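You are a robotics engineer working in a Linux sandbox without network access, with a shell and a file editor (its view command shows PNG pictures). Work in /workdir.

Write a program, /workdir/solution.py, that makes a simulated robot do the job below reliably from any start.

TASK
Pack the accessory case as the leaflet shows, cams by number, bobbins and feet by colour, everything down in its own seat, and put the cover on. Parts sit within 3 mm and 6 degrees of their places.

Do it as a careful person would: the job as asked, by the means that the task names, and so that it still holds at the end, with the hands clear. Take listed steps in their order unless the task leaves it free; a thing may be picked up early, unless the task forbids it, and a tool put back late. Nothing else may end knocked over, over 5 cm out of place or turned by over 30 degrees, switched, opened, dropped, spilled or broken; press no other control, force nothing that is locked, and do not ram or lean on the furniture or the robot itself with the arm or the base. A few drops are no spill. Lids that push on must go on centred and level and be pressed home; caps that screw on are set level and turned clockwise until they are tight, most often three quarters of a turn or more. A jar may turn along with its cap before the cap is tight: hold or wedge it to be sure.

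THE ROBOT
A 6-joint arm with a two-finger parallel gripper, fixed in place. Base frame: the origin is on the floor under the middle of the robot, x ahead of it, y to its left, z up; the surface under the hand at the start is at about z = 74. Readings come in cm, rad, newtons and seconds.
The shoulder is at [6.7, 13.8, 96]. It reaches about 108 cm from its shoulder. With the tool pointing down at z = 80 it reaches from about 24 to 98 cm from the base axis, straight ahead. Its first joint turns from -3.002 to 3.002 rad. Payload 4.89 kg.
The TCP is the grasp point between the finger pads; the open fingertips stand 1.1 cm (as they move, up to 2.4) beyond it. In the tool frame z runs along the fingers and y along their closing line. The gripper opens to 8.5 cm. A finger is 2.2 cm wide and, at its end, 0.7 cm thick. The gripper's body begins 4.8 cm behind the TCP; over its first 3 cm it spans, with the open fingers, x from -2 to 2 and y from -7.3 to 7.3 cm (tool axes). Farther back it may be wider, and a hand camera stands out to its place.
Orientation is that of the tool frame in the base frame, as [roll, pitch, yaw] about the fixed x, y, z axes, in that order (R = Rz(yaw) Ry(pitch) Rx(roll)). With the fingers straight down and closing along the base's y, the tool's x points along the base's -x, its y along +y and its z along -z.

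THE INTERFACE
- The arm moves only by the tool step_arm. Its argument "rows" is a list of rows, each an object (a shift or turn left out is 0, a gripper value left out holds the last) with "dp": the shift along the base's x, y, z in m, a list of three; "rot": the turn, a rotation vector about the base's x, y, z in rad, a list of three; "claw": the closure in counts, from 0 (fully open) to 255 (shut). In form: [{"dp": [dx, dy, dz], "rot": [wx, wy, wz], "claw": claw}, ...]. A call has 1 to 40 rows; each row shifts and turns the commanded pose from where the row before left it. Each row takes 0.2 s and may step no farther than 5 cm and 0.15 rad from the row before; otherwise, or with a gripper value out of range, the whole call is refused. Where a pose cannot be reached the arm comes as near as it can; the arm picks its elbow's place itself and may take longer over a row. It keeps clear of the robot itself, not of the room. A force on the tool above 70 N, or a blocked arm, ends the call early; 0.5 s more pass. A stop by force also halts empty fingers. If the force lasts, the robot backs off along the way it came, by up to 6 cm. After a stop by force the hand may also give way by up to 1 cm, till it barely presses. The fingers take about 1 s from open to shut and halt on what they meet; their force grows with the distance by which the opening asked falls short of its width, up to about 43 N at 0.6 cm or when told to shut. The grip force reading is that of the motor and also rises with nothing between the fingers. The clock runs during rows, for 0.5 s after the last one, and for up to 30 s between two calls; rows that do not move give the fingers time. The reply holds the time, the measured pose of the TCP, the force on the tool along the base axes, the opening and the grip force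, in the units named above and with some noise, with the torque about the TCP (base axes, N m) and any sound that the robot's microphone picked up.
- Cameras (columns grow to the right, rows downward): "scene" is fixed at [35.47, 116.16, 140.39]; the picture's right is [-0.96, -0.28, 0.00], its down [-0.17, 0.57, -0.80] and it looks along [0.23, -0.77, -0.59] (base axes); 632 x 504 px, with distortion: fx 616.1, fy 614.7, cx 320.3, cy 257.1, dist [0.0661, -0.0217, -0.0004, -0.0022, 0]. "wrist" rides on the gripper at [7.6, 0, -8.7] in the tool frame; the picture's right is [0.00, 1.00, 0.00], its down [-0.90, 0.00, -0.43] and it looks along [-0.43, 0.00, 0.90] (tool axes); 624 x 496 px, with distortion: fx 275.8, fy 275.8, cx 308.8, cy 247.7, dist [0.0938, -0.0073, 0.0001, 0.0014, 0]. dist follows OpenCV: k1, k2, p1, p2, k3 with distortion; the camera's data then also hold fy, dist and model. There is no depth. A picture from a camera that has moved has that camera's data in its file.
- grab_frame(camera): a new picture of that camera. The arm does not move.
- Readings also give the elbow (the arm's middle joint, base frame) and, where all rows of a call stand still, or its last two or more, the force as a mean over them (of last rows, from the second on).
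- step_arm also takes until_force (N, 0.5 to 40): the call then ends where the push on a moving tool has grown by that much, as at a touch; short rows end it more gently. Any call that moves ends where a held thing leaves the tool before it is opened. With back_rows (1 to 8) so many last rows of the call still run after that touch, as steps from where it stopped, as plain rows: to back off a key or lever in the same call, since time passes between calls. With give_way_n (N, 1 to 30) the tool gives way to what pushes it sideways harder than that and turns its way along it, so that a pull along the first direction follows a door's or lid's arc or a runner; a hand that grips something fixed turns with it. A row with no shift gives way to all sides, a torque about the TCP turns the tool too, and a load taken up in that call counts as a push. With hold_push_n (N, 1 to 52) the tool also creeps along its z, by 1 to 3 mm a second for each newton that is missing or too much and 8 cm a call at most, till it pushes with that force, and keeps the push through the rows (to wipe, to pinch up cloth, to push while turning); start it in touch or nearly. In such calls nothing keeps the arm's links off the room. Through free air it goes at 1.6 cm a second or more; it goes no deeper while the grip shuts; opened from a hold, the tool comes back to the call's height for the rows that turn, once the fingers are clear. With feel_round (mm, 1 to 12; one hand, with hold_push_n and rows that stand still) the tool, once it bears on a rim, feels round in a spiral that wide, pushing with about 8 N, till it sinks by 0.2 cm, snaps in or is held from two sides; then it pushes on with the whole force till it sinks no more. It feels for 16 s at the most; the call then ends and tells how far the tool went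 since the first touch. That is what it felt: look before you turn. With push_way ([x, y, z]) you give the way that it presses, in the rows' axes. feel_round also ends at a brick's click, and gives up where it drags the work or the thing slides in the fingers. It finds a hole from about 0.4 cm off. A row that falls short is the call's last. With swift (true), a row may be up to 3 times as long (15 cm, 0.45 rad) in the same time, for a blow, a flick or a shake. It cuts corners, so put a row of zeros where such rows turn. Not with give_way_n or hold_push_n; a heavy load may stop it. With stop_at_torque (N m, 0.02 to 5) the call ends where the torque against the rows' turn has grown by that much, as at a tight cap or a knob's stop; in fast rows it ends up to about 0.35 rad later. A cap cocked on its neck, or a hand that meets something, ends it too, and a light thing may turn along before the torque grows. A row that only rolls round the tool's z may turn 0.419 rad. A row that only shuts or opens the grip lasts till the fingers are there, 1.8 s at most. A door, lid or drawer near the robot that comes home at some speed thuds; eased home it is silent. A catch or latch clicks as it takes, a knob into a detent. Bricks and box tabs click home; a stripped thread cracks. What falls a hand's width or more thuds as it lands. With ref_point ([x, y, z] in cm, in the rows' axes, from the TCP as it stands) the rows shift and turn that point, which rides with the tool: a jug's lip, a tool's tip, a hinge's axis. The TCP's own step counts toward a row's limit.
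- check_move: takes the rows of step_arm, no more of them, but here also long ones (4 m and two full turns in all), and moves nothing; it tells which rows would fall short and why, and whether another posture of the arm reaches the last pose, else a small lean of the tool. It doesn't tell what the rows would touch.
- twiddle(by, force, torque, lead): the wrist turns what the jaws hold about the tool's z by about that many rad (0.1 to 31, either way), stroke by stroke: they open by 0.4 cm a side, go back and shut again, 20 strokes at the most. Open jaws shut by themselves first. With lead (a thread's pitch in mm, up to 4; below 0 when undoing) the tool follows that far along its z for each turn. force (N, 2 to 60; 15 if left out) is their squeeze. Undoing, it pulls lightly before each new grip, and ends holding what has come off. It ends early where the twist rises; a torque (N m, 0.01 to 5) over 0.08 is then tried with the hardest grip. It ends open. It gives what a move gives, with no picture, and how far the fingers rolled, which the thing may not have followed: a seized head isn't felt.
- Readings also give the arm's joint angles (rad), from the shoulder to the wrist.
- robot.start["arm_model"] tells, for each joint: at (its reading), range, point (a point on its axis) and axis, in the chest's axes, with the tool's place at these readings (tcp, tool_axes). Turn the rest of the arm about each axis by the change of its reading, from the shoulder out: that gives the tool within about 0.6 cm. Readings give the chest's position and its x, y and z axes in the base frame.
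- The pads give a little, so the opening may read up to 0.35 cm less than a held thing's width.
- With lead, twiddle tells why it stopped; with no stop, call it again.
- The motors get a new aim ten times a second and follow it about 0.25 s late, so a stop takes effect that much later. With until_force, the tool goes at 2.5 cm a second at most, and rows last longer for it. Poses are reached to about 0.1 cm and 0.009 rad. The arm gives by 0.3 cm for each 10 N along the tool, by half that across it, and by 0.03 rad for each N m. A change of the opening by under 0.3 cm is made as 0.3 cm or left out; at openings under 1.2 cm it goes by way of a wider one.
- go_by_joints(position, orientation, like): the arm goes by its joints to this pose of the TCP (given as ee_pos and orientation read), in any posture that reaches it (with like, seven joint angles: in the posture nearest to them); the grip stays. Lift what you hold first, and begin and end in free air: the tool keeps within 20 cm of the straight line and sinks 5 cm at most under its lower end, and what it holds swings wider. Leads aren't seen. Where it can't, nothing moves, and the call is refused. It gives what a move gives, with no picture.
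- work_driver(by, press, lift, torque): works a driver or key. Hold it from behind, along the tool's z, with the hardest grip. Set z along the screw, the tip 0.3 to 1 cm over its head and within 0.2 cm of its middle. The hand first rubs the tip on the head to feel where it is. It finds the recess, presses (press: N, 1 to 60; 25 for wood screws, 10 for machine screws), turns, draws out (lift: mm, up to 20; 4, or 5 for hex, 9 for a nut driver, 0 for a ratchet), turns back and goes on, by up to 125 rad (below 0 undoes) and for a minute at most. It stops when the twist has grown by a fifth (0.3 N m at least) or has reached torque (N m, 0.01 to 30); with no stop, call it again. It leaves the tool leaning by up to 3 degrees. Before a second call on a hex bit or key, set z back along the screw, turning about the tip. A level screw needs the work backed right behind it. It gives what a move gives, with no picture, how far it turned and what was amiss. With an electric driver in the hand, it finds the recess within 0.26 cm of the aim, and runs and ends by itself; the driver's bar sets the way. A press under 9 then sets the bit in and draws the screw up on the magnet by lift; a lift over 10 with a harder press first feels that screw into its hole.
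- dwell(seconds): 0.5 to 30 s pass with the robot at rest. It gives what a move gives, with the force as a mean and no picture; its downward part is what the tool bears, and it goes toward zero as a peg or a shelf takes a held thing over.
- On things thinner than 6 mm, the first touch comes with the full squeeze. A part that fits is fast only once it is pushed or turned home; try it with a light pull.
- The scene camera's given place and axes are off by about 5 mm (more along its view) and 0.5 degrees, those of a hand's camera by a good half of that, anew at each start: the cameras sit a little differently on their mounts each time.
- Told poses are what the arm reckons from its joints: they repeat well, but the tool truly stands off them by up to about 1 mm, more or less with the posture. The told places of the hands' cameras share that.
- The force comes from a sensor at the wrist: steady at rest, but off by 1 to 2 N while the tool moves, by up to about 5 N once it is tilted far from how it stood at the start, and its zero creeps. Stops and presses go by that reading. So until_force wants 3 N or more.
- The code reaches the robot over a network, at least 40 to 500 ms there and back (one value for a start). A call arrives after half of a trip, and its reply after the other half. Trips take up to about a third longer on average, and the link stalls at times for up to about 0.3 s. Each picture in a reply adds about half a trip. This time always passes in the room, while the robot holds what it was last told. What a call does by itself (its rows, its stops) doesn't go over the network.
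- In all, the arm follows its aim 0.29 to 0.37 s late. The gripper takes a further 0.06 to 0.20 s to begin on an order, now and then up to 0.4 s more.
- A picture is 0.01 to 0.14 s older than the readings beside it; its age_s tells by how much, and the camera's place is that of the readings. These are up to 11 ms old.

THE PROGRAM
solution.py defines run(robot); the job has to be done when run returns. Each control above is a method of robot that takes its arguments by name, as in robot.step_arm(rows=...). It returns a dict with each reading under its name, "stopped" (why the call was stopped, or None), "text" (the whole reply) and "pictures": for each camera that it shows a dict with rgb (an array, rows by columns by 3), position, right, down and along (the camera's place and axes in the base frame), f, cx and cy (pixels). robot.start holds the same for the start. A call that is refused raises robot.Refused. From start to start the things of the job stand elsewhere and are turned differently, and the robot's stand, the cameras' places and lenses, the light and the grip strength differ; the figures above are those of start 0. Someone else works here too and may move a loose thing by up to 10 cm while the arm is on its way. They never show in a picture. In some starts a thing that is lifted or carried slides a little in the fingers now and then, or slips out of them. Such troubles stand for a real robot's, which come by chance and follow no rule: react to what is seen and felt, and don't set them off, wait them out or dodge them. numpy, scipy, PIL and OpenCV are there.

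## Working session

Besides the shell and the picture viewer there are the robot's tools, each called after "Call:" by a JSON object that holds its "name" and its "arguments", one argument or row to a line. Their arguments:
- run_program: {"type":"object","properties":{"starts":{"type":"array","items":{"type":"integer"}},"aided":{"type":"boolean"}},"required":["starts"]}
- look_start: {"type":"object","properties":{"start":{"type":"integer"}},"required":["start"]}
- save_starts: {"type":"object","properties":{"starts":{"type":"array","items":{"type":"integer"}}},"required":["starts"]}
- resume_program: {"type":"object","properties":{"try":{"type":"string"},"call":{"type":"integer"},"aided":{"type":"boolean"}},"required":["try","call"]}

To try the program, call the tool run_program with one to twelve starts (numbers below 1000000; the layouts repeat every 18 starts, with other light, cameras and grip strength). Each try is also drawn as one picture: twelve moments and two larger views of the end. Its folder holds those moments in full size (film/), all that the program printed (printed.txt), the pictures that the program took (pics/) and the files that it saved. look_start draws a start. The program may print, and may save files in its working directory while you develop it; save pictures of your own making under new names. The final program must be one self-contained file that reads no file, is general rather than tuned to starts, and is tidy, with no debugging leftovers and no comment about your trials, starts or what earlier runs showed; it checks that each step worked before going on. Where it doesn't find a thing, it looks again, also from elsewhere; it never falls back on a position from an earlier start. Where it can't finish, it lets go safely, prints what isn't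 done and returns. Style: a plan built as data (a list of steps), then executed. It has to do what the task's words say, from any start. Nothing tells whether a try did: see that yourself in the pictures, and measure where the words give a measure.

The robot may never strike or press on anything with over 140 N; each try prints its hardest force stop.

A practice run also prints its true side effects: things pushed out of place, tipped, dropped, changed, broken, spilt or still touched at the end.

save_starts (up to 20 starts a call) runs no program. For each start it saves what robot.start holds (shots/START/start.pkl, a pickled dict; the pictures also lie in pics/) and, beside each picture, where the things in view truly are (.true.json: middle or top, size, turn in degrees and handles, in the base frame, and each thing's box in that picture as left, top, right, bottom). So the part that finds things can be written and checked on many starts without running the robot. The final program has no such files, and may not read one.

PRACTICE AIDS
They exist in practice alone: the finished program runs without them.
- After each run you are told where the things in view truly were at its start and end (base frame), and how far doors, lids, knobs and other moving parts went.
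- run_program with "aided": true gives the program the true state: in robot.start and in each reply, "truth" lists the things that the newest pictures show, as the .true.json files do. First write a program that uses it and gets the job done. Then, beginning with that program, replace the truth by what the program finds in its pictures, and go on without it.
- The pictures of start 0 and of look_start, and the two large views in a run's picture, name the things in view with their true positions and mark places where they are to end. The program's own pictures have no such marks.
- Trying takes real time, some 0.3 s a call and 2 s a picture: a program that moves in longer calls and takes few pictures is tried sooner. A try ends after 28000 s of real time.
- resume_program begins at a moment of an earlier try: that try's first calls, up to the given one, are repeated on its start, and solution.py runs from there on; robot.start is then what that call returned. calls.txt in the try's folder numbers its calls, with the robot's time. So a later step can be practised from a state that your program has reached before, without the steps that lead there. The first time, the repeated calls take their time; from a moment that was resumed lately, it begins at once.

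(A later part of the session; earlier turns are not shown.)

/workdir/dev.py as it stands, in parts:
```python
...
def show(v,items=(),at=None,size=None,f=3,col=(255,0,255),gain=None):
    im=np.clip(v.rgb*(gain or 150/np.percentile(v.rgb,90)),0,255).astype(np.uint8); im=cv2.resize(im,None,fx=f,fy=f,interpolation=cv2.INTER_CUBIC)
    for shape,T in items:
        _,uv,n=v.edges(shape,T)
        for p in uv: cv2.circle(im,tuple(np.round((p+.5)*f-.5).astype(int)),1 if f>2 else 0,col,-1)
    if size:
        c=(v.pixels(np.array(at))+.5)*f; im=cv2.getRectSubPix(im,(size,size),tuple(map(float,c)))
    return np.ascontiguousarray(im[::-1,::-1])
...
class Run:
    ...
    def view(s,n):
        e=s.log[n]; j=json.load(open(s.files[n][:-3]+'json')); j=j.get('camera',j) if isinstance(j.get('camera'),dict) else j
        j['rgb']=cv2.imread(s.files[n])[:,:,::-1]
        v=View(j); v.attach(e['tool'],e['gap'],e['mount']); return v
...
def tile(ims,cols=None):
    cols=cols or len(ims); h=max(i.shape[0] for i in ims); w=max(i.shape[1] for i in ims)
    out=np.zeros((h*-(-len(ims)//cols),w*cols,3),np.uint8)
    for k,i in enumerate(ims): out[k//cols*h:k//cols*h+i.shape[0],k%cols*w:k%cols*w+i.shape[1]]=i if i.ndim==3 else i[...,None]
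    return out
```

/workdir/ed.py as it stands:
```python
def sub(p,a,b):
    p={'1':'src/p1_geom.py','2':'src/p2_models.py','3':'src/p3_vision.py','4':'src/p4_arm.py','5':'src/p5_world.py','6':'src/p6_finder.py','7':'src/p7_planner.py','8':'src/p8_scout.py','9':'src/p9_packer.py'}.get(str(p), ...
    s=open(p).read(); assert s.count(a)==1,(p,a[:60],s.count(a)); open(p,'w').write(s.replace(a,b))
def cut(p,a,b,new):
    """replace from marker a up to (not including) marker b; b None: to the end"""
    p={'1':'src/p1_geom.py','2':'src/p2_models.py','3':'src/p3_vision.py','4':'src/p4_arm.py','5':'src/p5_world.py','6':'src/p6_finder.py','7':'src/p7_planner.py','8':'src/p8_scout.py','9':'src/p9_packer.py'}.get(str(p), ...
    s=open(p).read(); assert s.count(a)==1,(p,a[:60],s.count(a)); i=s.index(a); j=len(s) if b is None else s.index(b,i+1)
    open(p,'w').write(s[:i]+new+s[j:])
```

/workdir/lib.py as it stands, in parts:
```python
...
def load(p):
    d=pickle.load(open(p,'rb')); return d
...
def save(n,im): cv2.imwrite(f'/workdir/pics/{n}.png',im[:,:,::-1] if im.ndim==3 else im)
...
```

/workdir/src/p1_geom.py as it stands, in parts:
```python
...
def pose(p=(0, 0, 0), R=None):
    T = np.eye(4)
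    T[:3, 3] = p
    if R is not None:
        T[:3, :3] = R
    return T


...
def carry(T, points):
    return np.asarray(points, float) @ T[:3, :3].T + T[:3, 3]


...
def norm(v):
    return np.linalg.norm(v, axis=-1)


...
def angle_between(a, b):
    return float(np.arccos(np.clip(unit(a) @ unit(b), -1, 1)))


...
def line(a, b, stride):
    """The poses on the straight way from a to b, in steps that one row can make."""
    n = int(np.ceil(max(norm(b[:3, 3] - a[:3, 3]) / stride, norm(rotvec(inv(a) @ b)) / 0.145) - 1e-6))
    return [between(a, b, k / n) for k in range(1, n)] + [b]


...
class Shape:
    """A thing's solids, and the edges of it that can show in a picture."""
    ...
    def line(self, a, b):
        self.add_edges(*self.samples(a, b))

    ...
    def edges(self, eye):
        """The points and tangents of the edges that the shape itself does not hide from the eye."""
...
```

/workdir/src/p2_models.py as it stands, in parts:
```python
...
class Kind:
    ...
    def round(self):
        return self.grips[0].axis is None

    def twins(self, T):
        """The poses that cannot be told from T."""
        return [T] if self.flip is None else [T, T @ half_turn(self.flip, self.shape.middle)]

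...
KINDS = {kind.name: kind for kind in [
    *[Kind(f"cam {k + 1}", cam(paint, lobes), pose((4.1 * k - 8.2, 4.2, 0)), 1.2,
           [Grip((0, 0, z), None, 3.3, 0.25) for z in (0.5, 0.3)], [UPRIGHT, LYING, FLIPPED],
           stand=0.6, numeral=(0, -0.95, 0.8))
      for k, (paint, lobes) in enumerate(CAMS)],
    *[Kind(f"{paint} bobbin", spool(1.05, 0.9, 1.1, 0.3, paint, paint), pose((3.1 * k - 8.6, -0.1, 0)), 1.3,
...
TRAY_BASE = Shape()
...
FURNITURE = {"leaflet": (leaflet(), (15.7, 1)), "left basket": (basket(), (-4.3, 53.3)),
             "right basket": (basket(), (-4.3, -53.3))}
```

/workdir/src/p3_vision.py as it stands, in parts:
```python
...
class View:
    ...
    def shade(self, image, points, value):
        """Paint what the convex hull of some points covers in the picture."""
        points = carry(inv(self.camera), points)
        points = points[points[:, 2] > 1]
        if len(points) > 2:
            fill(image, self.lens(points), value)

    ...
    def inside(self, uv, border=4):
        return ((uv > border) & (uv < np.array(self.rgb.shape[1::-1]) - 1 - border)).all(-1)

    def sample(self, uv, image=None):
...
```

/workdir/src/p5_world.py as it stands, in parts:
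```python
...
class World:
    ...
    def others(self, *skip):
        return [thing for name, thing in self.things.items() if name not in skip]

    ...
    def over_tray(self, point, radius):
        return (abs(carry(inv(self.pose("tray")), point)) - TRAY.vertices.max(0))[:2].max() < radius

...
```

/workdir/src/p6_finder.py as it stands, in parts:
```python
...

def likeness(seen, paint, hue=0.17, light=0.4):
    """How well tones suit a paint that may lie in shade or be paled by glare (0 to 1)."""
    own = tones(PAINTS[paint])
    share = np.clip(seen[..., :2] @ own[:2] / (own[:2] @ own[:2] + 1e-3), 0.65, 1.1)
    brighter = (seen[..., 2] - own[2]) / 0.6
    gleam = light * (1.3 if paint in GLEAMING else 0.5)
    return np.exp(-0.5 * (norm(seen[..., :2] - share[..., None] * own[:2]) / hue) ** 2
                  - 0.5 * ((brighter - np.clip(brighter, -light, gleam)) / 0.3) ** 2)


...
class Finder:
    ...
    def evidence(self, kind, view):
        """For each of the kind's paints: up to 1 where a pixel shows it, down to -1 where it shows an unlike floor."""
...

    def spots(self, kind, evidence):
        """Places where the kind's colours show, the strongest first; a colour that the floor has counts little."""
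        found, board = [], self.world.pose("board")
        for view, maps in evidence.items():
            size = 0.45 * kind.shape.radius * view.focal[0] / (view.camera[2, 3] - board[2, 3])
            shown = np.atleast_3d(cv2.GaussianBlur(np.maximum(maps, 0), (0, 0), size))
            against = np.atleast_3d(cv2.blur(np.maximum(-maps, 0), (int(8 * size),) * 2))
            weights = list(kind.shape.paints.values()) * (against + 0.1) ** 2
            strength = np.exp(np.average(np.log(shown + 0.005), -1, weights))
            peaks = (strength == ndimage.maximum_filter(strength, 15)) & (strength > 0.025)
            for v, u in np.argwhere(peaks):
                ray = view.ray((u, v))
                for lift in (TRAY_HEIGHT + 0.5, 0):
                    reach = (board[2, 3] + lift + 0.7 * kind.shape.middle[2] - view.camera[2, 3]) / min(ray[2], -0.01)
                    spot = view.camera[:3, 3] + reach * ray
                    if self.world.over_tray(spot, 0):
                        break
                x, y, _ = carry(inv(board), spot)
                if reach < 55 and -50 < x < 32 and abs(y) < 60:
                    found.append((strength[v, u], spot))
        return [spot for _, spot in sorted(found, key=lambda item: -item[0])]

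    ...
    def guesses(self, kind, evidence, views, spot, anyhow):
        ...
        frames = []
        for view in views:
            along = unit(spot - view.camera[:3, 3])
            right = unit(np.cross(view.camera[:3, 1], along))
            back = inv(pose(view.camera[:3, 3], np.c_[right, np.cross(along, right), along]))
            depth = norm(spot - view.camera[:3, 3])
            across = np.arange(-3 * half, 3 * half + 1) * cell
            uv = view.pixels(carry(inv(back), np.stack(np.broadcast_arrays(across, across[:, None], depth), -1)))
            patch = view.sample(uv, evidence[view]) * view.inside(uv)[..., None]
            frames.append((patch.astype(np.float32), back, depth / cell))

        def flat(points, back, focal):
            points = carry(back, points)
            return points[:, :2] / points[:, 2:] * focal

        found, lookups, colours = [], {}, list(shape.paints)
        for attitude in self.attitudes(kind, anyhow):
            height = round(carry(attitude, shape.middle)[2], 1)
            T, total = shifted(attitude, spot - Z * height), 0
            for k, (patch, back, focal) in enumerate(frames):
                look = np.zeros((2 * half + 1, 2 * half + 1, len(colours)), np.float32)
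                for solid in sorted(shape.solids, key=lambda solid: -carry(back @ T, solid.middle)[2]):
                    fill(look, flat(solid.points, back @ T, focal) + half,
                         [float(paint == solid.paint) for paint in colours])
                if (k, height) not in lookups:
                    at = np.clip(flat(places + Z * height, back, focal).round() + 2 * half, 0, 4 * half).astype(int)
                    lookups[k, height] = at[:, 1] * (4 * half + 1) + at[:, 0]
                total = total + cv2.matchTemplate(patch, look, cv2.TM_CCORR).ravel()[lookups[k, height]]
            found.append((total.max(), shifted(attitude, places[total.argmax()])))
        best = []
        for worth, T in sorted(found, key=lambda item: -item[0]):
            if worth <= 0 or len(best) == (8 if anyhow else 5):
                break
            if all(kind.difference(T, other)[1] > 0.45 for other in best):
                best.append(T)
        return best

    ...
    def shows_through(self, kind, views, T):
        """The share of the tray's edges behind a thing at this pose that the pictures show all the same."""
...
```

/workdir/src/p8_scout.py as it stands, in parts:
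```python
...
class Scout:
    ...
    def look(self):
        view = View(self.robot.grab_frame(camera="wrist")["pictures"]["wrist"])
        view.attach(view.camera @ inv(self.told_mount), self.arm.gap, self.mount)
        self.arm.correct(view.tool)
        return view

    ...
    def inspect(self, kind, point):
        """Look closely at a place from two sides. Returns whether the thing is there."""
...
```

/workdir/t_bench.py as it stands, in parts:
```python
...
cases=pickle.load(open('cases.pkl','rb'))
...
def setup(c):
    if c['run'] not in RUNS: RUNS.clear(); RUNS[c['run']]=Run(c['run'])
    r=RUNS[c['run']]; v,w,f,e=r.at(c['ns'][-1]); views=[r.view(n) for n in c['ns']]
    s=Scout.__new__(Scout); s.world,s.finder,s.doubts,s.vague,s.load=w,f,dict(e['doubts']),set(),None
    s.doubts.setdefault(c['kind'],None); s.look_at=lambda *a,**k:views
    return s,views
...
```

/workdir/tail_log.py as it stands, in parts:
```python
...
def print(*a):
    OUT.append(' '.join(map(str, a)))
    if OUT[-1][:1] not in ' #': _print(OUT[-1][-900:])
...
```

```bash
cd /workdir; cat t_bench.py t_find.py t_cases.py dev.py t_show.py; ls runs
```

```text
exec(open('/workdir/dev.py').read())
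import types
from multiprocessing import Pool
cases=pickle.load(open('cases.pkl','rb'))
for i,c in enumerate(cases): c['i']=i
RUNS={}
def setup(c):
    if c['run'] not in RUNS: RUNS.clear(); RUNS[c['run']]=Run(c['run'])
    r=RUNS[c['run']]; v,w,f,e=r.at(c['ns'][-1]); views=[r.view(n) for n in c['ns']]
    s=Scout.__new__(Scout); s.world,s.finder,s.doubts,s.vague,s.load=w,f,dict(e['doubts']),set(),None
    s.doubts.setdefault(c['kind'],None); s.look_at=lambda *a,**k:views
    return s,views
def one(c):
    s,views=setup(c); k=KINDS[c['kind']]; t=time.process_time(); scores=[]
    _r=s.finder.refine
    def refine(*a): r=_r(*a); scores.append(r[1]); return r
    s.finder.refine=refine
    ok=s.inspect(k,c['point']); T=s.world.pose(k.name) if ok else None
    err=tilt=np.nan
    if ok and c['truth']:
        err=norm(carry(T,k.shape.middle)-c['truth']['centre']); tilt=min(abs(np.degrees(angle_between(tw[:3,2],Z))-c['truth']['tilt']) for tw in k.twins(T))
    return dict(i=c['i'],ok=ok,err=err,tilt=tilt,score=max(scores+[0]),vague=k.name in s.vague,t=time.process_time()-t,T=T)
def bench(sel,quiet=False):
    with Pool(2) as p: R=p.map(one,sel,chunksize=4)
    good=0
    for c,r in zip(sel,R):
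        right=r['ok'] and r['err']<.45 and r['tilt']<15; fine=right if c['near'] else right or not r['ok']; good+=fine
        if not fine or not quiet: print('%3d %-11s %4d %-13s near%d on%d v%d ok%d score %.2f err %.2f tilt %3.0f (%s) %s %.0fs'%(c['i'],c['run'][1:].replace('start',''),c['ns'][-1],c['kind'],c['near'],c['on'],len(c['ns']),r['ok'],r['score'],r['err'],r['tilt'],c['truth'] and round(c['truth']['tilt']),'V'*r['vague'],r['t']))
    print('good',good,'of',len(sel),'time %.0f'%sum(r['t'] for r in R))
    pos=[r['score'] for c,r in zip(sel,R) if c['near'] and r['score']]; neg=[r['score'] for c,r in zip(sel,R) if not c['near'] and not r['err']<.45]
    print('pos',np.percentile(pos,[0,10,25,50]) if pos else '','neg',np.sort(neg)[-8:])
    return R
if __name__=='__main__':
    if sys.argv[1]=='on': sel=[c for c in cases if c['near'] and c['on']]
    elif sys.argv[1]=='off': sel=[c for c in cases if c['near'] and not c['on']][::int(sys.argv[2])]
    elif sys.argv[1]=='neg': sel=[c for c in cases if not c['near']]
    else: sel=[cases[int(i)] for i in sys.argv[1:]]
    pickle.dump(bench(sel,not sys.argv[1].isdigit()),open('bench.pkl','wb'))
exec(open('/workdir/dev.py').read())
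for name in sys.argv[1:]:
    s=int(name.split('start')[1]); R=Run(name); ns=list(R.log); tp=true_places(s)
    _,w,f,e=R.at(ns[11]); 
    for n in PARTS: w.drop(n)
    vs=[]
    for n in ns[:11]:
        v=R.view(n); v.attach(v.tool,v.gap,e['mount']); vs.append(v)
    off=w.pose('tray')[:3,3]-grid_of(s%18)-(0,23.5,.6); out=[]; t0=time.time()
    for n in SEARCH_ORDER:
        k=KINDS[n]; P,sc=f.search(k,vs)
        if P is None: out.append(n+' NONE'); continue
        c=carry(P,k.shape.middle); err=norm(c-off-tp[n]['centre']) if n in tp else -1
        w.put('x',k.shape,P); P2,s2=f.search(k,vs); w.drop('x')
        out.append('%s %.2f/%.2f%s%s'%(n.split()[0][:3]+n[-1],sc,s2,' ERR %.1f'%err if err>.45 else '',' T%.0f/%.0f'%(np.degrees(k.tilt(P)),tp[n]['tilt']) if n in tp and (k.tilt(P)>.1 or tp[n]['tilt']) else ''))
        if sc>f.LIKELY: w.put(n,k.shape,P)
    print(name,'%.0fs'%(time.time()-t0),', '.join(out))
"""collects the close looks of logged runs: cases.pkl"""
exec(open('/workdir/dev.py').read())
import re
LABEL={'grey foot': 'zigzag foot', 'brass foot': 'roller foot', 'white foot': 'glide foot', 'brush': 'race brush', 'reel': 'waxed thread reel', 'oiler': 'oiler', 'needle tube': 'needle tube'}
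cases=[]
for d in sorted(glob.glob('runs/02[3-9]_*')+glob.glob('runs/03*')):
    if not os.path.exists(d+'/log.pkl'): continue
    name=os.path.basename(d); log={e['n']:e for e in pickle.load(open(d+'/log.pkl','rb'))}; ns=sorted(log); last=0
    for l in open(d+'/trace.txt'):
        m=re.match(r'    inspect (.+?) \[([^\]]+)\] (False)?.*TRUE \[([^\]]+)\] y(-?\d+) t(\d+) \[(\d+) ',l)
        if not m: continue
        n=int(m.group(7)); point=np.array(m.group(2).split(),float)
        if name=='025_start0' and n>1185: break
        vs=[k for k in ns if last<k<=n][-2:]; last=n
        vs=[k for k in vs if abs(norm((log[k]['tool']@log[k]['mount'])[:3,3]-point)-np.array([22,28,36])).min()<.4 and log[k]['gap']>8]
        if not vs: continue
        kind=m.group(1); label=LABEL.get(kind,'stitch cam' if 'cam' in kind else 'wound bobbin')
        e=log[vs[-1]]; known=[carry(T,KINDS[k].shape.middle) for k,T in e['things'].items() if k in KINDS and k!=kind]
        tr=[t for k in vs for t in log[k]['truth'] if t['name']==label and (kind in LABEL or min([norm(np.array(t['centre'])-p) for p in known])>1)]
        tr=min(tr,key=lambda t:norm(np.array(t['centre'])-point)) if tr else None
        tray=e['things']['tray']; on=tr is not None and (abs(carry(inv(tray),np.array(tr['centre'])))[:2]<(11.5,7.5)).all()
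        cases.append(dict(run=name,ns=vs,kind=kind,point=point,truth=tr,on=on,near=tr is not None and norm((np.array(tr['centre'])-point)[:2])<4,found=not m.group(3)))
pickle.dump(cases,open('cases.pkl','wb'))
from collections import Counter
print(len(cases),Counter((c['near'],bool(c['on']),c['found'],len(c['ns'])) for c in cases))
import sys,time,pickle,glob
sys.path.insert(0,'/workdir')
for _f in sorted(glob.glob('/workdir/src/p*.py')): exec(compile(open(_f).read(),_f,'exec'))
import lib,truth
np.set_printoptions(precision=2,suppress=True,linewidth=170)
def told(c): 
    U,_,Vt=np.linalg.svd(np.c_[c['right'],c['down'],c['along']]); return pose(c['position'],U@Vt)
def grid_of(s):
    g=np.array([t['centre'] for t in truth.things(s%18) if t['name'] in('stitch cam','wound bobbin')]); return (g.min(0)+g.max(0))/2
def show(v,items=(),at=None,size=None,f=3,col=(255,0,255),gain=None):
    im=np.clip(v.rgb*(gain or 150/np.percentile(v.rgb,90)),0,255).astype(np.uint8); im=cv2.resize(im,None,fx=f,fy=f,interpolation=cv2.INTER_CUBIC)
    for shape,T in items:
        _,uv,n=v.edges(shape,T)
        for p in uv: cv2.circle(im,tuple(np.round((p+.5)*f-.5).astype(int)),1 if f>2 else 0,col,-1)
    if size:
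        c=(v.pixels(np.array(at))+.5)*f; im=cv2.getRectSubPix(im,(size,size),tuple(map(float,c)))
    return np.ascontiguousarray(im[::-1,::-1])
def logged(path):
    told_mount,log,t0,t1=pickle.load(open(path,'rb'))
    vs=[]
    for e in log:
        v=View(e[0]); v.attach(v.camera@inv(told_mount),e[1],told_mount); v.tag=e[3] if len(e)>3 else None; v.read=e[2]; vs.append(v)
    return told_mount,vs,t0,t1
def fit_dims(build,P,views,T,free_pose,D=None,fit_cam=False,reaches=(3,2,2,1.5,1.5,1.5),arm=0.0,fixed=()):
    """dims P (dict), pose twist, camera correction, per-view shift"""
    keys=[k for k in P if k not in fixed]; nk=len(keys); nv=len(views)
    x=np.r_[[P[k] for k in keys],np.zeros(12+3*nv)]; x0=x.copy()
    sp=np.r_[np.full(nk,.3),np.where(free_pose,1.,1e-6),np.r_[[.4]*3,[.01]*3] if fit_cam else np.full(6,1e-6),np.full(3*nv,max(arm,1e-6))]
    cams=[v.camera.copy() for v in views]
    def rel(x,i): return inv(pose(x[nk+12+3*i:nk+15+3*i])@cams[i]@twist(x[nk+6:nk+12]))@T@twist(x[nk:nk+6])
    def allpts(shape,eye):
        h=shape.hides; shape.hides=lambda p,e,g:np.zeros(len(p),bool); r=shape.edges(eye); shape.hides=h; return r
    for reach in reaches:
        mk=lambda x:build({**P,**dict(zip(keys,x[:nk]))})
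        S=mk(x); Ss=[mk(x+1e-4*np.eye(len(x))[j]) for j in range(nk)]
        J=[];M=[];W=[]
        for i,v in enumerate(views):
            H=rel(x,i); eye=inv(H)[:3,3]; p,t=allpts(S,eye)
            ok=~S.hides(p,eye,-.012)&v.sees(carry(v.camera@H,p))
            uv=v.lens(carry(H,p[ok])); al=v.lens(carry(H,p[ok]+.05*t[ok]))-uv; n=unit(al)[:,::-1]*(1,-1)
            m,c=v.nearest_edges(uv,n,reach); Ji=np.zeros((len(uv),len(x)))
            for j in range(len(x)):
                if j<nk:
                    q=allpts(Ss[j],eye)[0]
                    if len(q)!=len(p): continue
                    u2=v.lens(carry(H,q[ok]))
                else: u2=v.lens(carry(rel(x+1e-4*np.eye(len(x))[j],i),p[ok]))
                Ji[:,j]=((u2-uv)*n).sum(1)/1e-4
            J.append(Ji);M.append(m);W.append(c)
        J=np.vstack(J);M=np.concatenate(M);W=np.concatenate(W);d=np.zeros(len(x))
        for _ in range(6):
            w=W/(1+((M-J@d)/(.4*reach))**2)**2
            d=np.linalg.solve(J.T*w@J+np.diag(sp**-2),J.T*w@M-(x-x0)/sp**2)
        x=x+d; r=M-J@d
    print('n',len(r),'med',np.median(abs(r)).round(3),'share',(W*np.exp(-(r/1.3)**2)).mean().round(3))
    return {**P,**{k:round(float(a),3) for k,a in zip(keys,x[:nk])}},T@twist(x[nk:nk+6]),x[nk+6:nk+12],x[nk+12:].reshape(-1,3)

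def calibrated(path,s):
    M,vs,t0,t1=logged(path); g=grid_of(s)
    T=pose(g+(0,23.5,.6),turn(-Z*np.pi/2))
    x,sh,n=fit_edges([Sighting(v,TRAY,lambda x,v=v:(v.camera@twist(x[6:]),T@twist(x))) for v in vs[6:11]],[1,1,.5,1e-6,1e-6,.1,.4,.4,.4,.01,.01,.01],[8,6,4,3,2,2,1.5])
    T=T@twist(x)
    for v in vs: v.attach(v.tool,v.gap,M@twist(x[6:]))
    return T,vs,t0+t1
GRID={'cam 1':(6.5,0),'cam 2':(0,7),'cam 3':(0,-7),'cam 4':(-6.5,0),'cam 5':(6.5,7),'black bobbin':(-6.5,-7),'pink bobbin':(-6.5,7),'teal bobbin':(6.5,-7),'orange bobbin':(0,0)}
NAMES={'zigzag foot':'grey foot','roller foot':'brass foot','glide foot':'white foot','race brush':'brush','waxed thread reel':'reel','oiler':'oiler','needle tube':'needle tube','accessory case cover':'cover'}
def true_places(s):
    g=grid_of(s); out={k:dict(centre=g+(*v,0),yaw=-90,tilt=0) for k,v in GRID.items()}
    for t in truth.things(s%18):
        if t['name'] in NAMES: out[NAMES[t['name']]]=t
    return out
def staged(path,s):
    T,vs,tr=calibrated(path,s); g=grid_of(s); off=T[:3,3]-g-(0,23.5,.6)
    w=World(None); w.put('tray',TRAY,T); B=T@pose((0,5.5,-1.6),turn(Z*np.pi/2)); w.put('board',BOARD,B)
    for name,(shape,at) in FURNITURE.items(): w.put(name,shape,B@pose((*at,-1.2)))
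    w.put('cover',KINDS['cover'].shape,T@pose((-26.5,7,-1.6)))
    f=Finder(w); f.set_balance(vs[6:11])
    return f,w,vs,off

import json,os
def shape_of(n): return STAND if 'stand' in n else TRAY if n=='tray' else BOARD if n=='board' else FURNITURE[n][0] if n in FURNITURE else KINDS[n].shape
class Run:
    """pictures and world states of a logged run"""
    def __init__(s,name):
        s.dir=[d for d in sorted(glob.glob('/workdir/runs/*')) if os.path.basename(d).startswith(name)][0]
        s.log={e['n']:e for e in pickle.load(open(s.dir+'/log.pkl','rb'))}
        files=sorted(glob.glob(s.dir+'/pics/*_wrist.png'),key=lambda f:int(os.path.basename(f).split('_')[0]))
        s.files=dict(zip(s.log,files[len(files)-len(s.log):]))
    def view(s,n):
        e=s.log[n]; j=json.load(open(s.files[n][:-3]+'json')); j=j.get('camera',j) if isinstance(j.get('camera'),dict) else j
        j['rgb']=cv2.imread(s.files[n])[:,:,::-1]
        v=View(j); v.attach(e['tool'],e['gap'],e['mount']); return v
    def at(s,n):
        e=s.log[n]; w=World(None)
        for k,T in e['things'].items(): w.put(k,shape_of(k),T)
        f=Finder(w); f.balance=e['balance']
        return s.view(n),w,f,e
def tile(ims,cols=None):
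    cols=cols or len(ims); h=max(i.shape[0] for i in ims); w=max(i.shape[1] for i in ims)
    out=np.zeros((h*-(-len(ims)//cols),w*cols,3),np.uint8)
    for k,i in enumerate(ims): out[k//cols*h:k//cols*h+i.shape[0],k%cols*w:k%cols*w+i.shape[1]]=i if i.ndim==3 else i[...,None]
    return out
exec(open('/workdir/t_bench.py').read().split("if __name__")[0])
def pic(c):
    s,views=setup(c); k=KINDS[c['kind']]; rec=[]
    _a=s.finder.agreement
    def agreement(kind,vs,T,share):
        r=_a(kind,vs,T,share); rec.append((r,share,s.finder.colour(kind,vs,T),T)); return r
    s.finder.agreement=agreement
    s.inspect(k,c['point']); at=np.array(c['truth']['centre']); items=[]
    if rec:
        b=max(rec,key=lambda r:r[0]); n=min(rec,key=lambda r:norm(carry(r[3],k.shape.middle)-at)); items=[(k.shape,b[3])]
        print(c['i'],c['kind'],'best %.2f share %.2f colour %.2f err %.2f'%(*b[:3],norm(carry(b[3],k.shape.middle)-at)),'| nearest %.2f share %.2f colour %.2f err %.2f'%(*n[:3],norm(carry(n[3],k.shape.middle)-at)))
    ims=[show(v,items,at=at,size=260,f=3) for v in (views*2)[:2]]
    cv2.putText(ims[0],str(c['i']),(3,18),0,.6,(255,255,0),2)
    return ims
with Pool(2) as p: ims=p.map(pic,[cases[int(i)] for i in sys.argv[1:]])
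lib.save('cases',tile([i for a in ims for i in a],6))
002_start1
003_start0
004_start0
005_start0
007_start0
008_start0
009_start1
009_start13
009_start8
010_start5
011_start5
012_start5
013_start5
014_start5
015_start2
015_start5
015_start9
016_start12
016_start2
016_start5
017_start1
017_start17
017_start4
017_start6
017_start7
017_start8
018_start6
019_start6
020_start1
020_start4
020_start6
020_start8
021_start6
022_start6
023_start5
023_start9
024_start10
024_start11
024_start14
024_start15
024_start16
024_start3
025_start0
025_start11
025_start16
025_start2
```

```bash
cd /workdir; export OMP_NUM_THREADS=1 OPENBLAS_NUM_THREADS=1; time python t_bench.py on 2>&1 | tail -30
```

```text
158 25_0         620 grey foot     near1 on1 v2 ok0 score 0.32 err nan tilt nan (118)  2s
216 25_11        789 white foot    near1 on1 v2 ok1 score 0.48 err 0.64 tilt  70 (90) V 2s
217 25_11        803 white foot    near1 on1 v2 ok1 score 0.53 err 1.86 tilt  25 (90)  2s
257 25_16        861 grey foot     near1 on1 v2 ok1 score 0.43 err 0.30 tilt  15 (90) V 3s
272 25_16       1217 needle tube   near1 on1 v1 ok0 score 0.00 err nan tilt nan (90)  0s
284 25_16       1455 needle tube   near1 on1 v1 ok0 score 0.00 err nan tilt nan (90)  0s
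289 25_16       1538 needle tube   near1 on1 v1 ok0 score 0.00 err nan tilt nan (90)  0s
308 25_2         402 pink bobbin   near1 on1 v2 ok0 score 0.39 err nan tilt nan (90)  2s
325 25_2         830 needle tube   near1 on1 v2 ok0 score 0.33 err nan tilt nan (90)  3s
327 25_2         854 needle tube   near1 on1 v2 ok0 score 0.34 err nan tilt nan (90)  3s
good 64 of 74 time 159
pos [0.32 0.45 0.51 0.6 ] neg []
real	1m23.332s
user	2m41.885s
sys	0m0.588s
```

```bash
cd /workdir; export OMP_NUM_THREADS=1 OPENBLAS_NUM_THREADS=1; python t_show.py 158 216 217 257 308 325 327 164 255 2>&1 | tail -30
```

```text
217 white foot best 0.59 share 0.66 colour 0.98 err 1.86 | nearest 0.45 share 0.53 colour 0.99 err 0.71
257 grey foot best 0.48 share 0.59 colour 0.85 err 0.40 | nearest 0.36 share 0.46 colour 0.88 err 0.10
327 needle tube best 0.45 share 0.60 colour 0.72 err 0.23 | nearest 0.44 share 0.59 colour 0.72 err 0.22
164 white foot best 0.59 share 0.66 colour 0.98 err 0.25 | nearest 0.59 share 0.66 colour 0.98 err 0.19
158 grey foot best 0.35 share 0.45 colour 0.90 err 2.93 | nearest 0.27 share 0.38 colour 0.85 err 2.72
216 white foot best 0.53 share 0.62 colour 0.95 err 0.64 | nearest 0.41 share 0.50 colour 0.98 err 0.44
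308 pink bobbin best 0.43 share 0.52 colour 0.99 err 0.11 | nearest 0.41 share 0.50 colour 0.98 err 0.04
325 needle tube best 0.40 share 0.55 colour 0.72 err 0.19 | nearest 0.40 share 0.54 colour 0.72 err 0.18
255 grey foot best 0.53 share 0.64 colour 0.85 err 0.41 | nearest 0.36 share 0.47 colour 0.83 err 0.14
```

View /workdir/pics/cases.png

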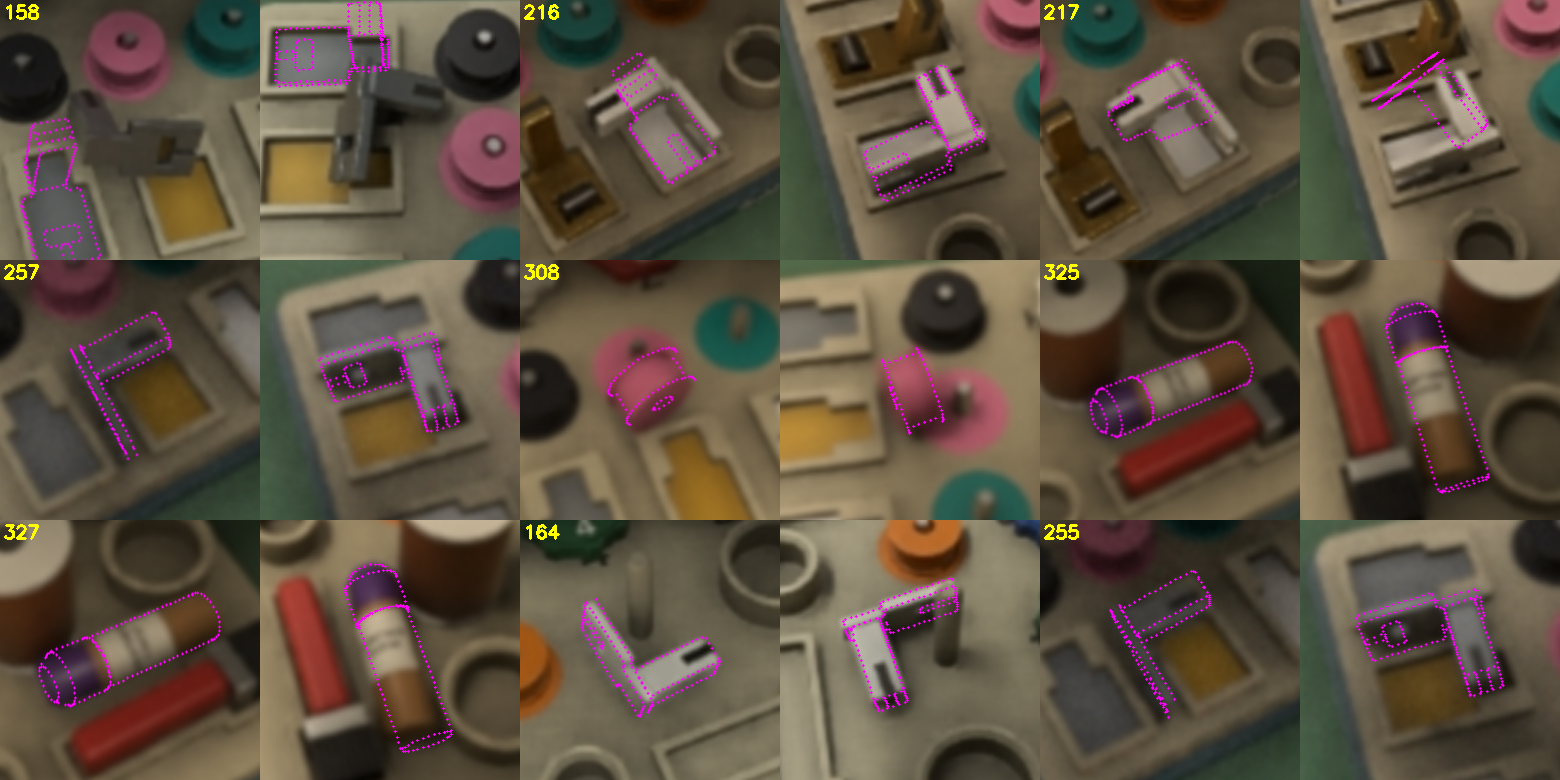

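```bash
cd /workdir; export OMP_NUM_THREADS=1 OPENBLAS_NUM_THREADS=1; cat > t_st.py <<'EOF'
exec(open('/workdir/t_bench.py').read().split("if __name__")[0])
def one(c):
    s,views=setup(c); k=KINDS[c['kind']]; rec=[]
    _a=s.finder.agreement
    def agreement(kind,vs,T,share):
        r=_a(kind,vs,T,share); rec.append((r,share,T,vs)); return r
    s.finder.agreement=agreement
    s.inspect(k,c['point']); at=np.array(c['truth']['centre'])
    def right(T): return norm(carry(T,k.shape.middle)-at)<.45 and min(abs(np.degrees(angle_between(tw[:3,2],Z))-c['truth']['tilt']) for tw in k.twins(T))<15
    out='%d %-12s'%(c['i'],k.name)
    for want in (True,False):
        L=[r for r in rec if right(r[2])==want and s.world.over_tray(r[2][:3,3],.5)]
        if L:
            b=max(L,key=lambda r:r[0]); out+=' | %s %.2f share %.2f through %.2f'%('right' if want else 'wrong',b[0],b[1],s.finder.shows_through(k,b[3],b[2]))
    return out
with Pool(2) as p:
    for l in p.map(one,[c for c in cases if c['near'] and c['on'] and len(c['ns'])>1 and ('foot' in c['kind'] or c['i']%3==0)],chunksize=3): print(l)
EOF
python t_st.py
```

```text
15 pink bobbin  | right 0.67 share 0.74 through 0.13 | wrong 0.34 share 0.43 through 0.40
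39 reel         | right 0.68 share 0.82 through 0.18 | wrong 0.41 share 0.55 through 0.18
66 cam 1        | right 0.82 share 0.86 through 0.13 | wrong 0.27 share 0.35 through 0.18
81 black bobbin | right 0.65 share 0.78 through 0.05 | wrong 0.47 share 0.61 through 0.05
84 teal bobbin  | right 0.70 share 0.86 through 0.40 | wrong 0.36 share 0.51 through 0.40
130 white foot  
138 cam 2        | right 0.69 share 0.83 through 0.06 | wrong 0.43 share 0.57 through 0.08
144 cam 4        | right 0.81 share 0.89 through 0.40 | wrong 0.39 share 0.50 through 0.40
153 teal bobbin  | right 0.72 share 0.86 through 0.10 | wrong 0.31 share 0.45 through 0.15
158 grey foot    | wrong 0.35 share 0.45 through 0.77
164 white foot   | right 0.59 share 0.66 through 0.40 | wrong 0.59 share 0.66 through 0.40
168 reel         | right 0.68 share 0.79 through 0.10 | wrong 0.47 share 0.60 through 0.28
171 reel         | right 0.67 share 0.79 through 0.06 | wrong 0.41 share 0.54 through 0.23
186 cam 2        | right 0.72 share 0.79 through 0.11 | wrong 0.41 share 0.51 through 0.19
189 cam 3        | right 0.70 share 0.76 through 0.46 | wrong 0.47 share 0.55 through 0.48
201 pink bobbin  | right 0.81 share 0.85 through 0.14 | wrong 0.59 share 0.65 through 0.14
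204 teal bobbin  | right 0.67 share 0.79 through 0.19 | wrong 0.59 share 0.70 through 0.23
209 grey foot    | right 0.65 share 0.73 through 0.32 | wrong 0.60 share 0.68 through 0.32
213 brass foot   | right 0.64 share 0.79 through 0.45 | wrong 0.50 share 0.65 through 0.62
215 white foot   | right 0.74 share 0.79 through 0.33 | wrong 0.64 share 0.71 through 0.26
216 white foot   | wrong 0.53 share 0.62 through 0.22
217 white foot   | wrong 0.59 share 0.66 through 0.45
219 brush        | right 0.61 share 0.75 through 0.25 | wrong 0.58 share 0.72 through 0.27
240 cam 4        | right 0.61 share 0.70 through 0.39 | wrong 0.37 share 0.47 through 0.20
243 cam 4        | right 0.56 share 0.68 through 0.35 | wrong 0.28 share 0.41 through 0.39
249 pink bobbin  | right 0.56 share 0.65 through 0.22 | wrong 0.35 share 0.45 through 0.26
255 grey foot    | right 0.53 share 0.64 through 0.37 | wrong 0.52 share 0.63 through 0.32
257 grey foot    | right 0.48 share 0.59 through 0.38 | wrong 0.47 share 0.57 through 0.38
279 grey foot    | right 0.50 share 0.59 through 0.37 | wrong 0.47 share 0.56 through 0.40
297 cam 3        | right 0.71 share 0.77 through 0.39 | wrong 0.40 share 0.48 through 0.33
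300 cam 4        | right 0.55 share 0.69 through 0.02 | wrong 0.29 share 0.43 through 0.11
317 brass foot   | right 0.51 share 0.65 through 0.32 | wrong 0.54 share 0.61 through 0.22
320 white foot   | right 0.57 share 0.65 through 0.30 | wrong 0.46 share 0.54 through 0.14
327 needle tube  | right 0.45 share 0.60 through 0.06 | wrong 0.38 share 0.52 through 0.53
```

```bash
cd /workdir; export OMP_NUM_THREADS=1 OPENBLAS_NUM_THREADS=1; cp -r src src_bak_2045; cat > e1.py <<'EOF'
from ed import *
sub(6,'''    def spots(self, kind, evidence):''','''    def new_edges(self, kind, view):
        """Above zero near those edges in the picture that no known thing accounts for."""
        slope = np.hypot(*(norm(np.gradient(view.rgb, axis=axis)) for axis in (0, 1))) / (norm(view.rgb) + 30)
        known = np.zeros(slope.shape, np.uint8)
        view.shade(known, carry(self.world.pose("tray"), TRAY_BASE.solids[1].points), 1)
        known = 1 - known
        for shape, T in self.world.others(kind.name, "board", *FURNITURE):
            u, v = view.edges(shape, T)[1].round().astype(int).T
            known[v, u] = 1
        new = (cv2.dilate(known, np.ones((5, 5))) == 0).astype(np.float32)
        return cv2.GaussianBlur(new * (slope ** 2 / (slope ** 2 + EC ** 2) - EB), (0, 0), ES) * EW

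    def spots(self, kind, evidence):''')
sub(6,'''            patch = view.sample(uv, evidence[view]) * view.inside(uv)[..., None]
''','''            maps = np.dstack([evidence[view], self.new_edges(kind, view)])
            patch = view.sample(uv, maps) * view.inside(uv)[..., None]
''')
sub(6,'''                if (k, height) not in lookups:''','''                look = np.dstack([look, cv2.morphologyEx(look.max(-1), cv2.MORPH_GRADIENT, np.ones((3, 3)))])
                if (k, height) not in lookups:''')
sub(6,'''if worth <= 0 or len(best)''','''if worth <= 0 and not anyhow or len(best)''')
sub(6,'''def likeness(''','''import os
EC, EB, ES, EW = eval(os.environ.get("E", "0.035, 0.2, 1.5, 4"))
def likeness(''')
EOF
python e1.py; for E in "0.035,0.2,1.5,4" "0.035,0.2,1.5,10"; do E=$E python t_bench.py 158 216 217 257 308 325 327 164 255 279 317 320 213 209 215 | cut -c1-100; done
```

```text
158 25_0         620 grey foot     near1 on1 v2 ok0 score 0.35 err nan tilt nan (118)  7s
216 25_11        789 white foot    near1 on1 v2 ok1 score 0.49 err 0.85 tilt  11 (90)  7s
217 25_11        803 white foot    near1 on1 v2 ok1 score 0.51 err 0.96 tilt  13 (90)  7s
257 25_16        861 grey foot     near1 on1 v2 ok0 score 0.40 err nan tilt nan (90)  7s
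308 25_2         402 pink bobbin   near1 on1 v2 ok1 score 0.39 err 0.04 tilt   3 (90)  3s
325 25_2         830 needle tube   near1 on1 v2 ok0 score 0.31 err nan tilt nan (90)  4s
327 25_2         854 needle tube   near1 on1 v2 ok0 score 0.34 err nan tilt nan (90)  4s
164 25_0         828 white foot    near1 on1 v2 ok1 score 0.53 err 0.25 tilt   4 (99)  13s
255 25_16        843 grey foot     near1 on1 v2 ok1 score 0.47 err 0.41 tilt  13 (90) V 7s
279 25_16       1357 grey foot     near1 on1 v2 ok1 score 0.43 err 0.58 tilt  11 (90) V 7s
317 25_2         633 brass foot    near1 on1 v2 ok1 score 0.46 err 0.09 tilt   1 (101)  17s
320 25_2         684 white foot    near1 on1 v2 ok1 score 0.52 err 0.34 tilt  11 (90)  7s
213 25_11        733 brass foot    near1 on1 v2 ok1 score 0.57 err 0.20 tilt   1 (0)  17s
209 25_11        653 grey foot     near1 on1 v2 ok1 score 0.59 err 0.18 tilt   0 (102)  13s
215 25_11        776 white foot    near1 on1 v2 ok1 score 0.67 err 0.19 tilt   0 (90)  7s
good 8 of 15 time 127
pos [0.31 0.34 0.4  0.47] neg []
158 25_0         620 grey foot     near1 on1 v2 ok0 score 0.35 err nan tilt nan (118)  7s
216 25_11        789 white foot    near1 on1 v2 ok1 score 0.47 err 0.85 tilt  11 (90)  7s
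217 25_11        803 white foot    near1 on1 v2 ok1 score 0.51 err 0.96 tilt  13 (90)  7s
257 25_16        861 grey foot     near1 on1 v2 ok0 score 0.40 err nan tilt nan (90)  7s
308 25_2         402 pink bobbin   near1 on1 v2 ok0 score 0.39 err nan tilt nan (90)  3s
325 25_2         830 needle tube   near1 on1 v2 ok0 score 0.31 err nan tilt nan (90)  4s
327 25_2         854 needle tube   near1 on1 v2 ok0 score 0.34 err nan tilt nan (90)  4s
164 25_0         828 white foot    near1 on1 v2 ok1 score 0.53 err 0.25 tilt   4 (99)  12s
255 25_16        843 grey foot     near1 on1 v2 ok1 score 0.47 err 0.41 tilt  13 (90) V 7s
279 25_16       1357 grey foot     near1 on1 v2 ok1 score 0.43 err 0.58 tilt  11 (90) V 7s
317 25_2         633 brass foot    near1 on1 v2 ok1 score 0.46 err 0.09 tilt   1 (101)  17s
320 25_2         684 white foot    near1 on1 v2 ok1 score 0.52 err 0.34 tilt  11 (90)  7s
213 25_11        733 brass foot    near1 on1 v2 ok1 score 0.58 err 0.19 tilt   1 (0)  17s
209 25_11        653 grey foot     near1 on1 v2 ok1 score 0.59 err 0.18 tilt   0 (102)  12s
215 25_11        776 white foot    near1 on1 v2 ok1 score 0.67 err 0.19 tilt   0 (90)  7s
good 7 of 15 time 125
pos [0.31 0.34 0.4  0.47] neg []
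```

```bash
cd /workdir; export OMP_NUM_THREADS=1 OPENBLAS_NUM_THREADS=1; python t_show.py 158 216 217 257 279 255 2>&1 | tail -30; python - <<'EOF'
import pickle
c=pickle.load(open('/workdir/cases.pkl','rb'))
for i in (158,216,217,257): print(c[i]['point'],c[i]['truth'])
EOF
```

```text
216 white foot best 0.55 share 0.63 colour 0.95 err 0.65 | nearest 0.41 share 0.50 colour 0.98 err 0.48
217 white foot best 0.57 share 0.64 colour 0.98 err 1.85 | nearest 0.51 share 0.60 colour 0.92 err 0.50
279 grey foot best 0.47 share 0.59 colour 0.86 err 0.58 | nearest 0.36 share 0.49 colour 0.77 err 0.20
158 grey foot best 0.40 share 0.49 colour 0.93 err 0.74 | nearest 0.27 share 0.41 colour 0.67 err 0.29
257 grey foot best 0.50 share 0.62 colour 0.86 err 0.28 | nearest 0.38 share 0.50 colour 0.82 err 0.22
255 grey foot best 0.53 share 0.64 colour 0.84 err 0.41 | nearest 0.36 share 0.48 colour 0.83 err 0.14
[62.24 47.33 77.91] {'name': 'zigzag foot', 'centre': [61.9, 45.4, 77.6], 'size': [1.6, 3.1, 2.4], 'yaw': 150.0, 'tilt': 118, 'foot_top_z': [76.0, 79.2]}
[70.01 27.05 78.12] {'name': 'glide foot', 'centre': [70.1, 26.4, 77.7], 'size': [1.6, 3.1, 2.4], 'yaw': -174.0, 'tilt': 90, 'foot_top_z': [76.8, 78.6]}
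[70.1  26.15 79.46] {'name': 'glide foot', 'centre': [70.1, 26.4, 77.7], 'size': [1.6, 3.1, 2.4], 'yaw': -174.0, 'tilt': 90, 'foot_top_z': [76.8, 78.6]}
[59.65 24.69 77.5 ] {'name': 'zigzag foot', 'centre': [59.7, 24.6, 77.7], 'size': [1.6, 3.1, 2.4], 'yaw': -1.0, 'tilt': 90, 'foot_top_z': [76.8, 78.6]}
```

View /workdir/pics/cases.png

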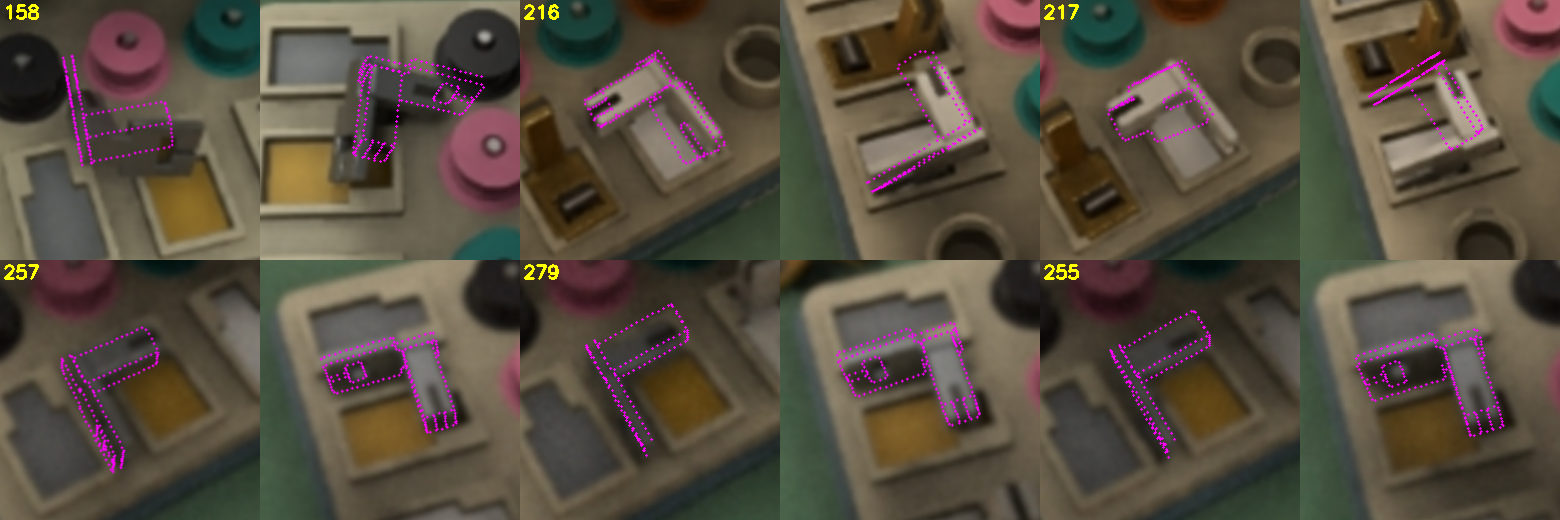

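```bash
cd /workdir; export OMP_NUM_THREADS=1 OPENBLAS_NUM_THREADS=1; cat > t_slot.py <<'EOF'
exec(open('/workdir/t_bench.py').read().split("if __name__")[0])
ims=[]
for c in [c for c in cases if 'foot' in c['kind'] and c['near'] and not c['on'] and c['truth']['tilt']>60 and len(c['ns'])>1 and 'white' in c['kind']][:3]:
    s,views=setup(c); k=KINDS[c['kind']]
    if s.inspect(k,c['point']):
        T=s.world.pose(k.name); S=Shape(); S.solids=k.shape.solids
        for z in (1.2,1.6,2.0,2.4):
            for x in (-.45,.45): S.line((x,.6,z),(x,1.4,z))
        for v in views: ims.append(show(v,[(S,T)],at=carry(T,(0,1,1.3)),size=300,f=8))
lib.save('cases',tile(ims,6))
EOF
python t_slot.py
```

```text
(no output)
```

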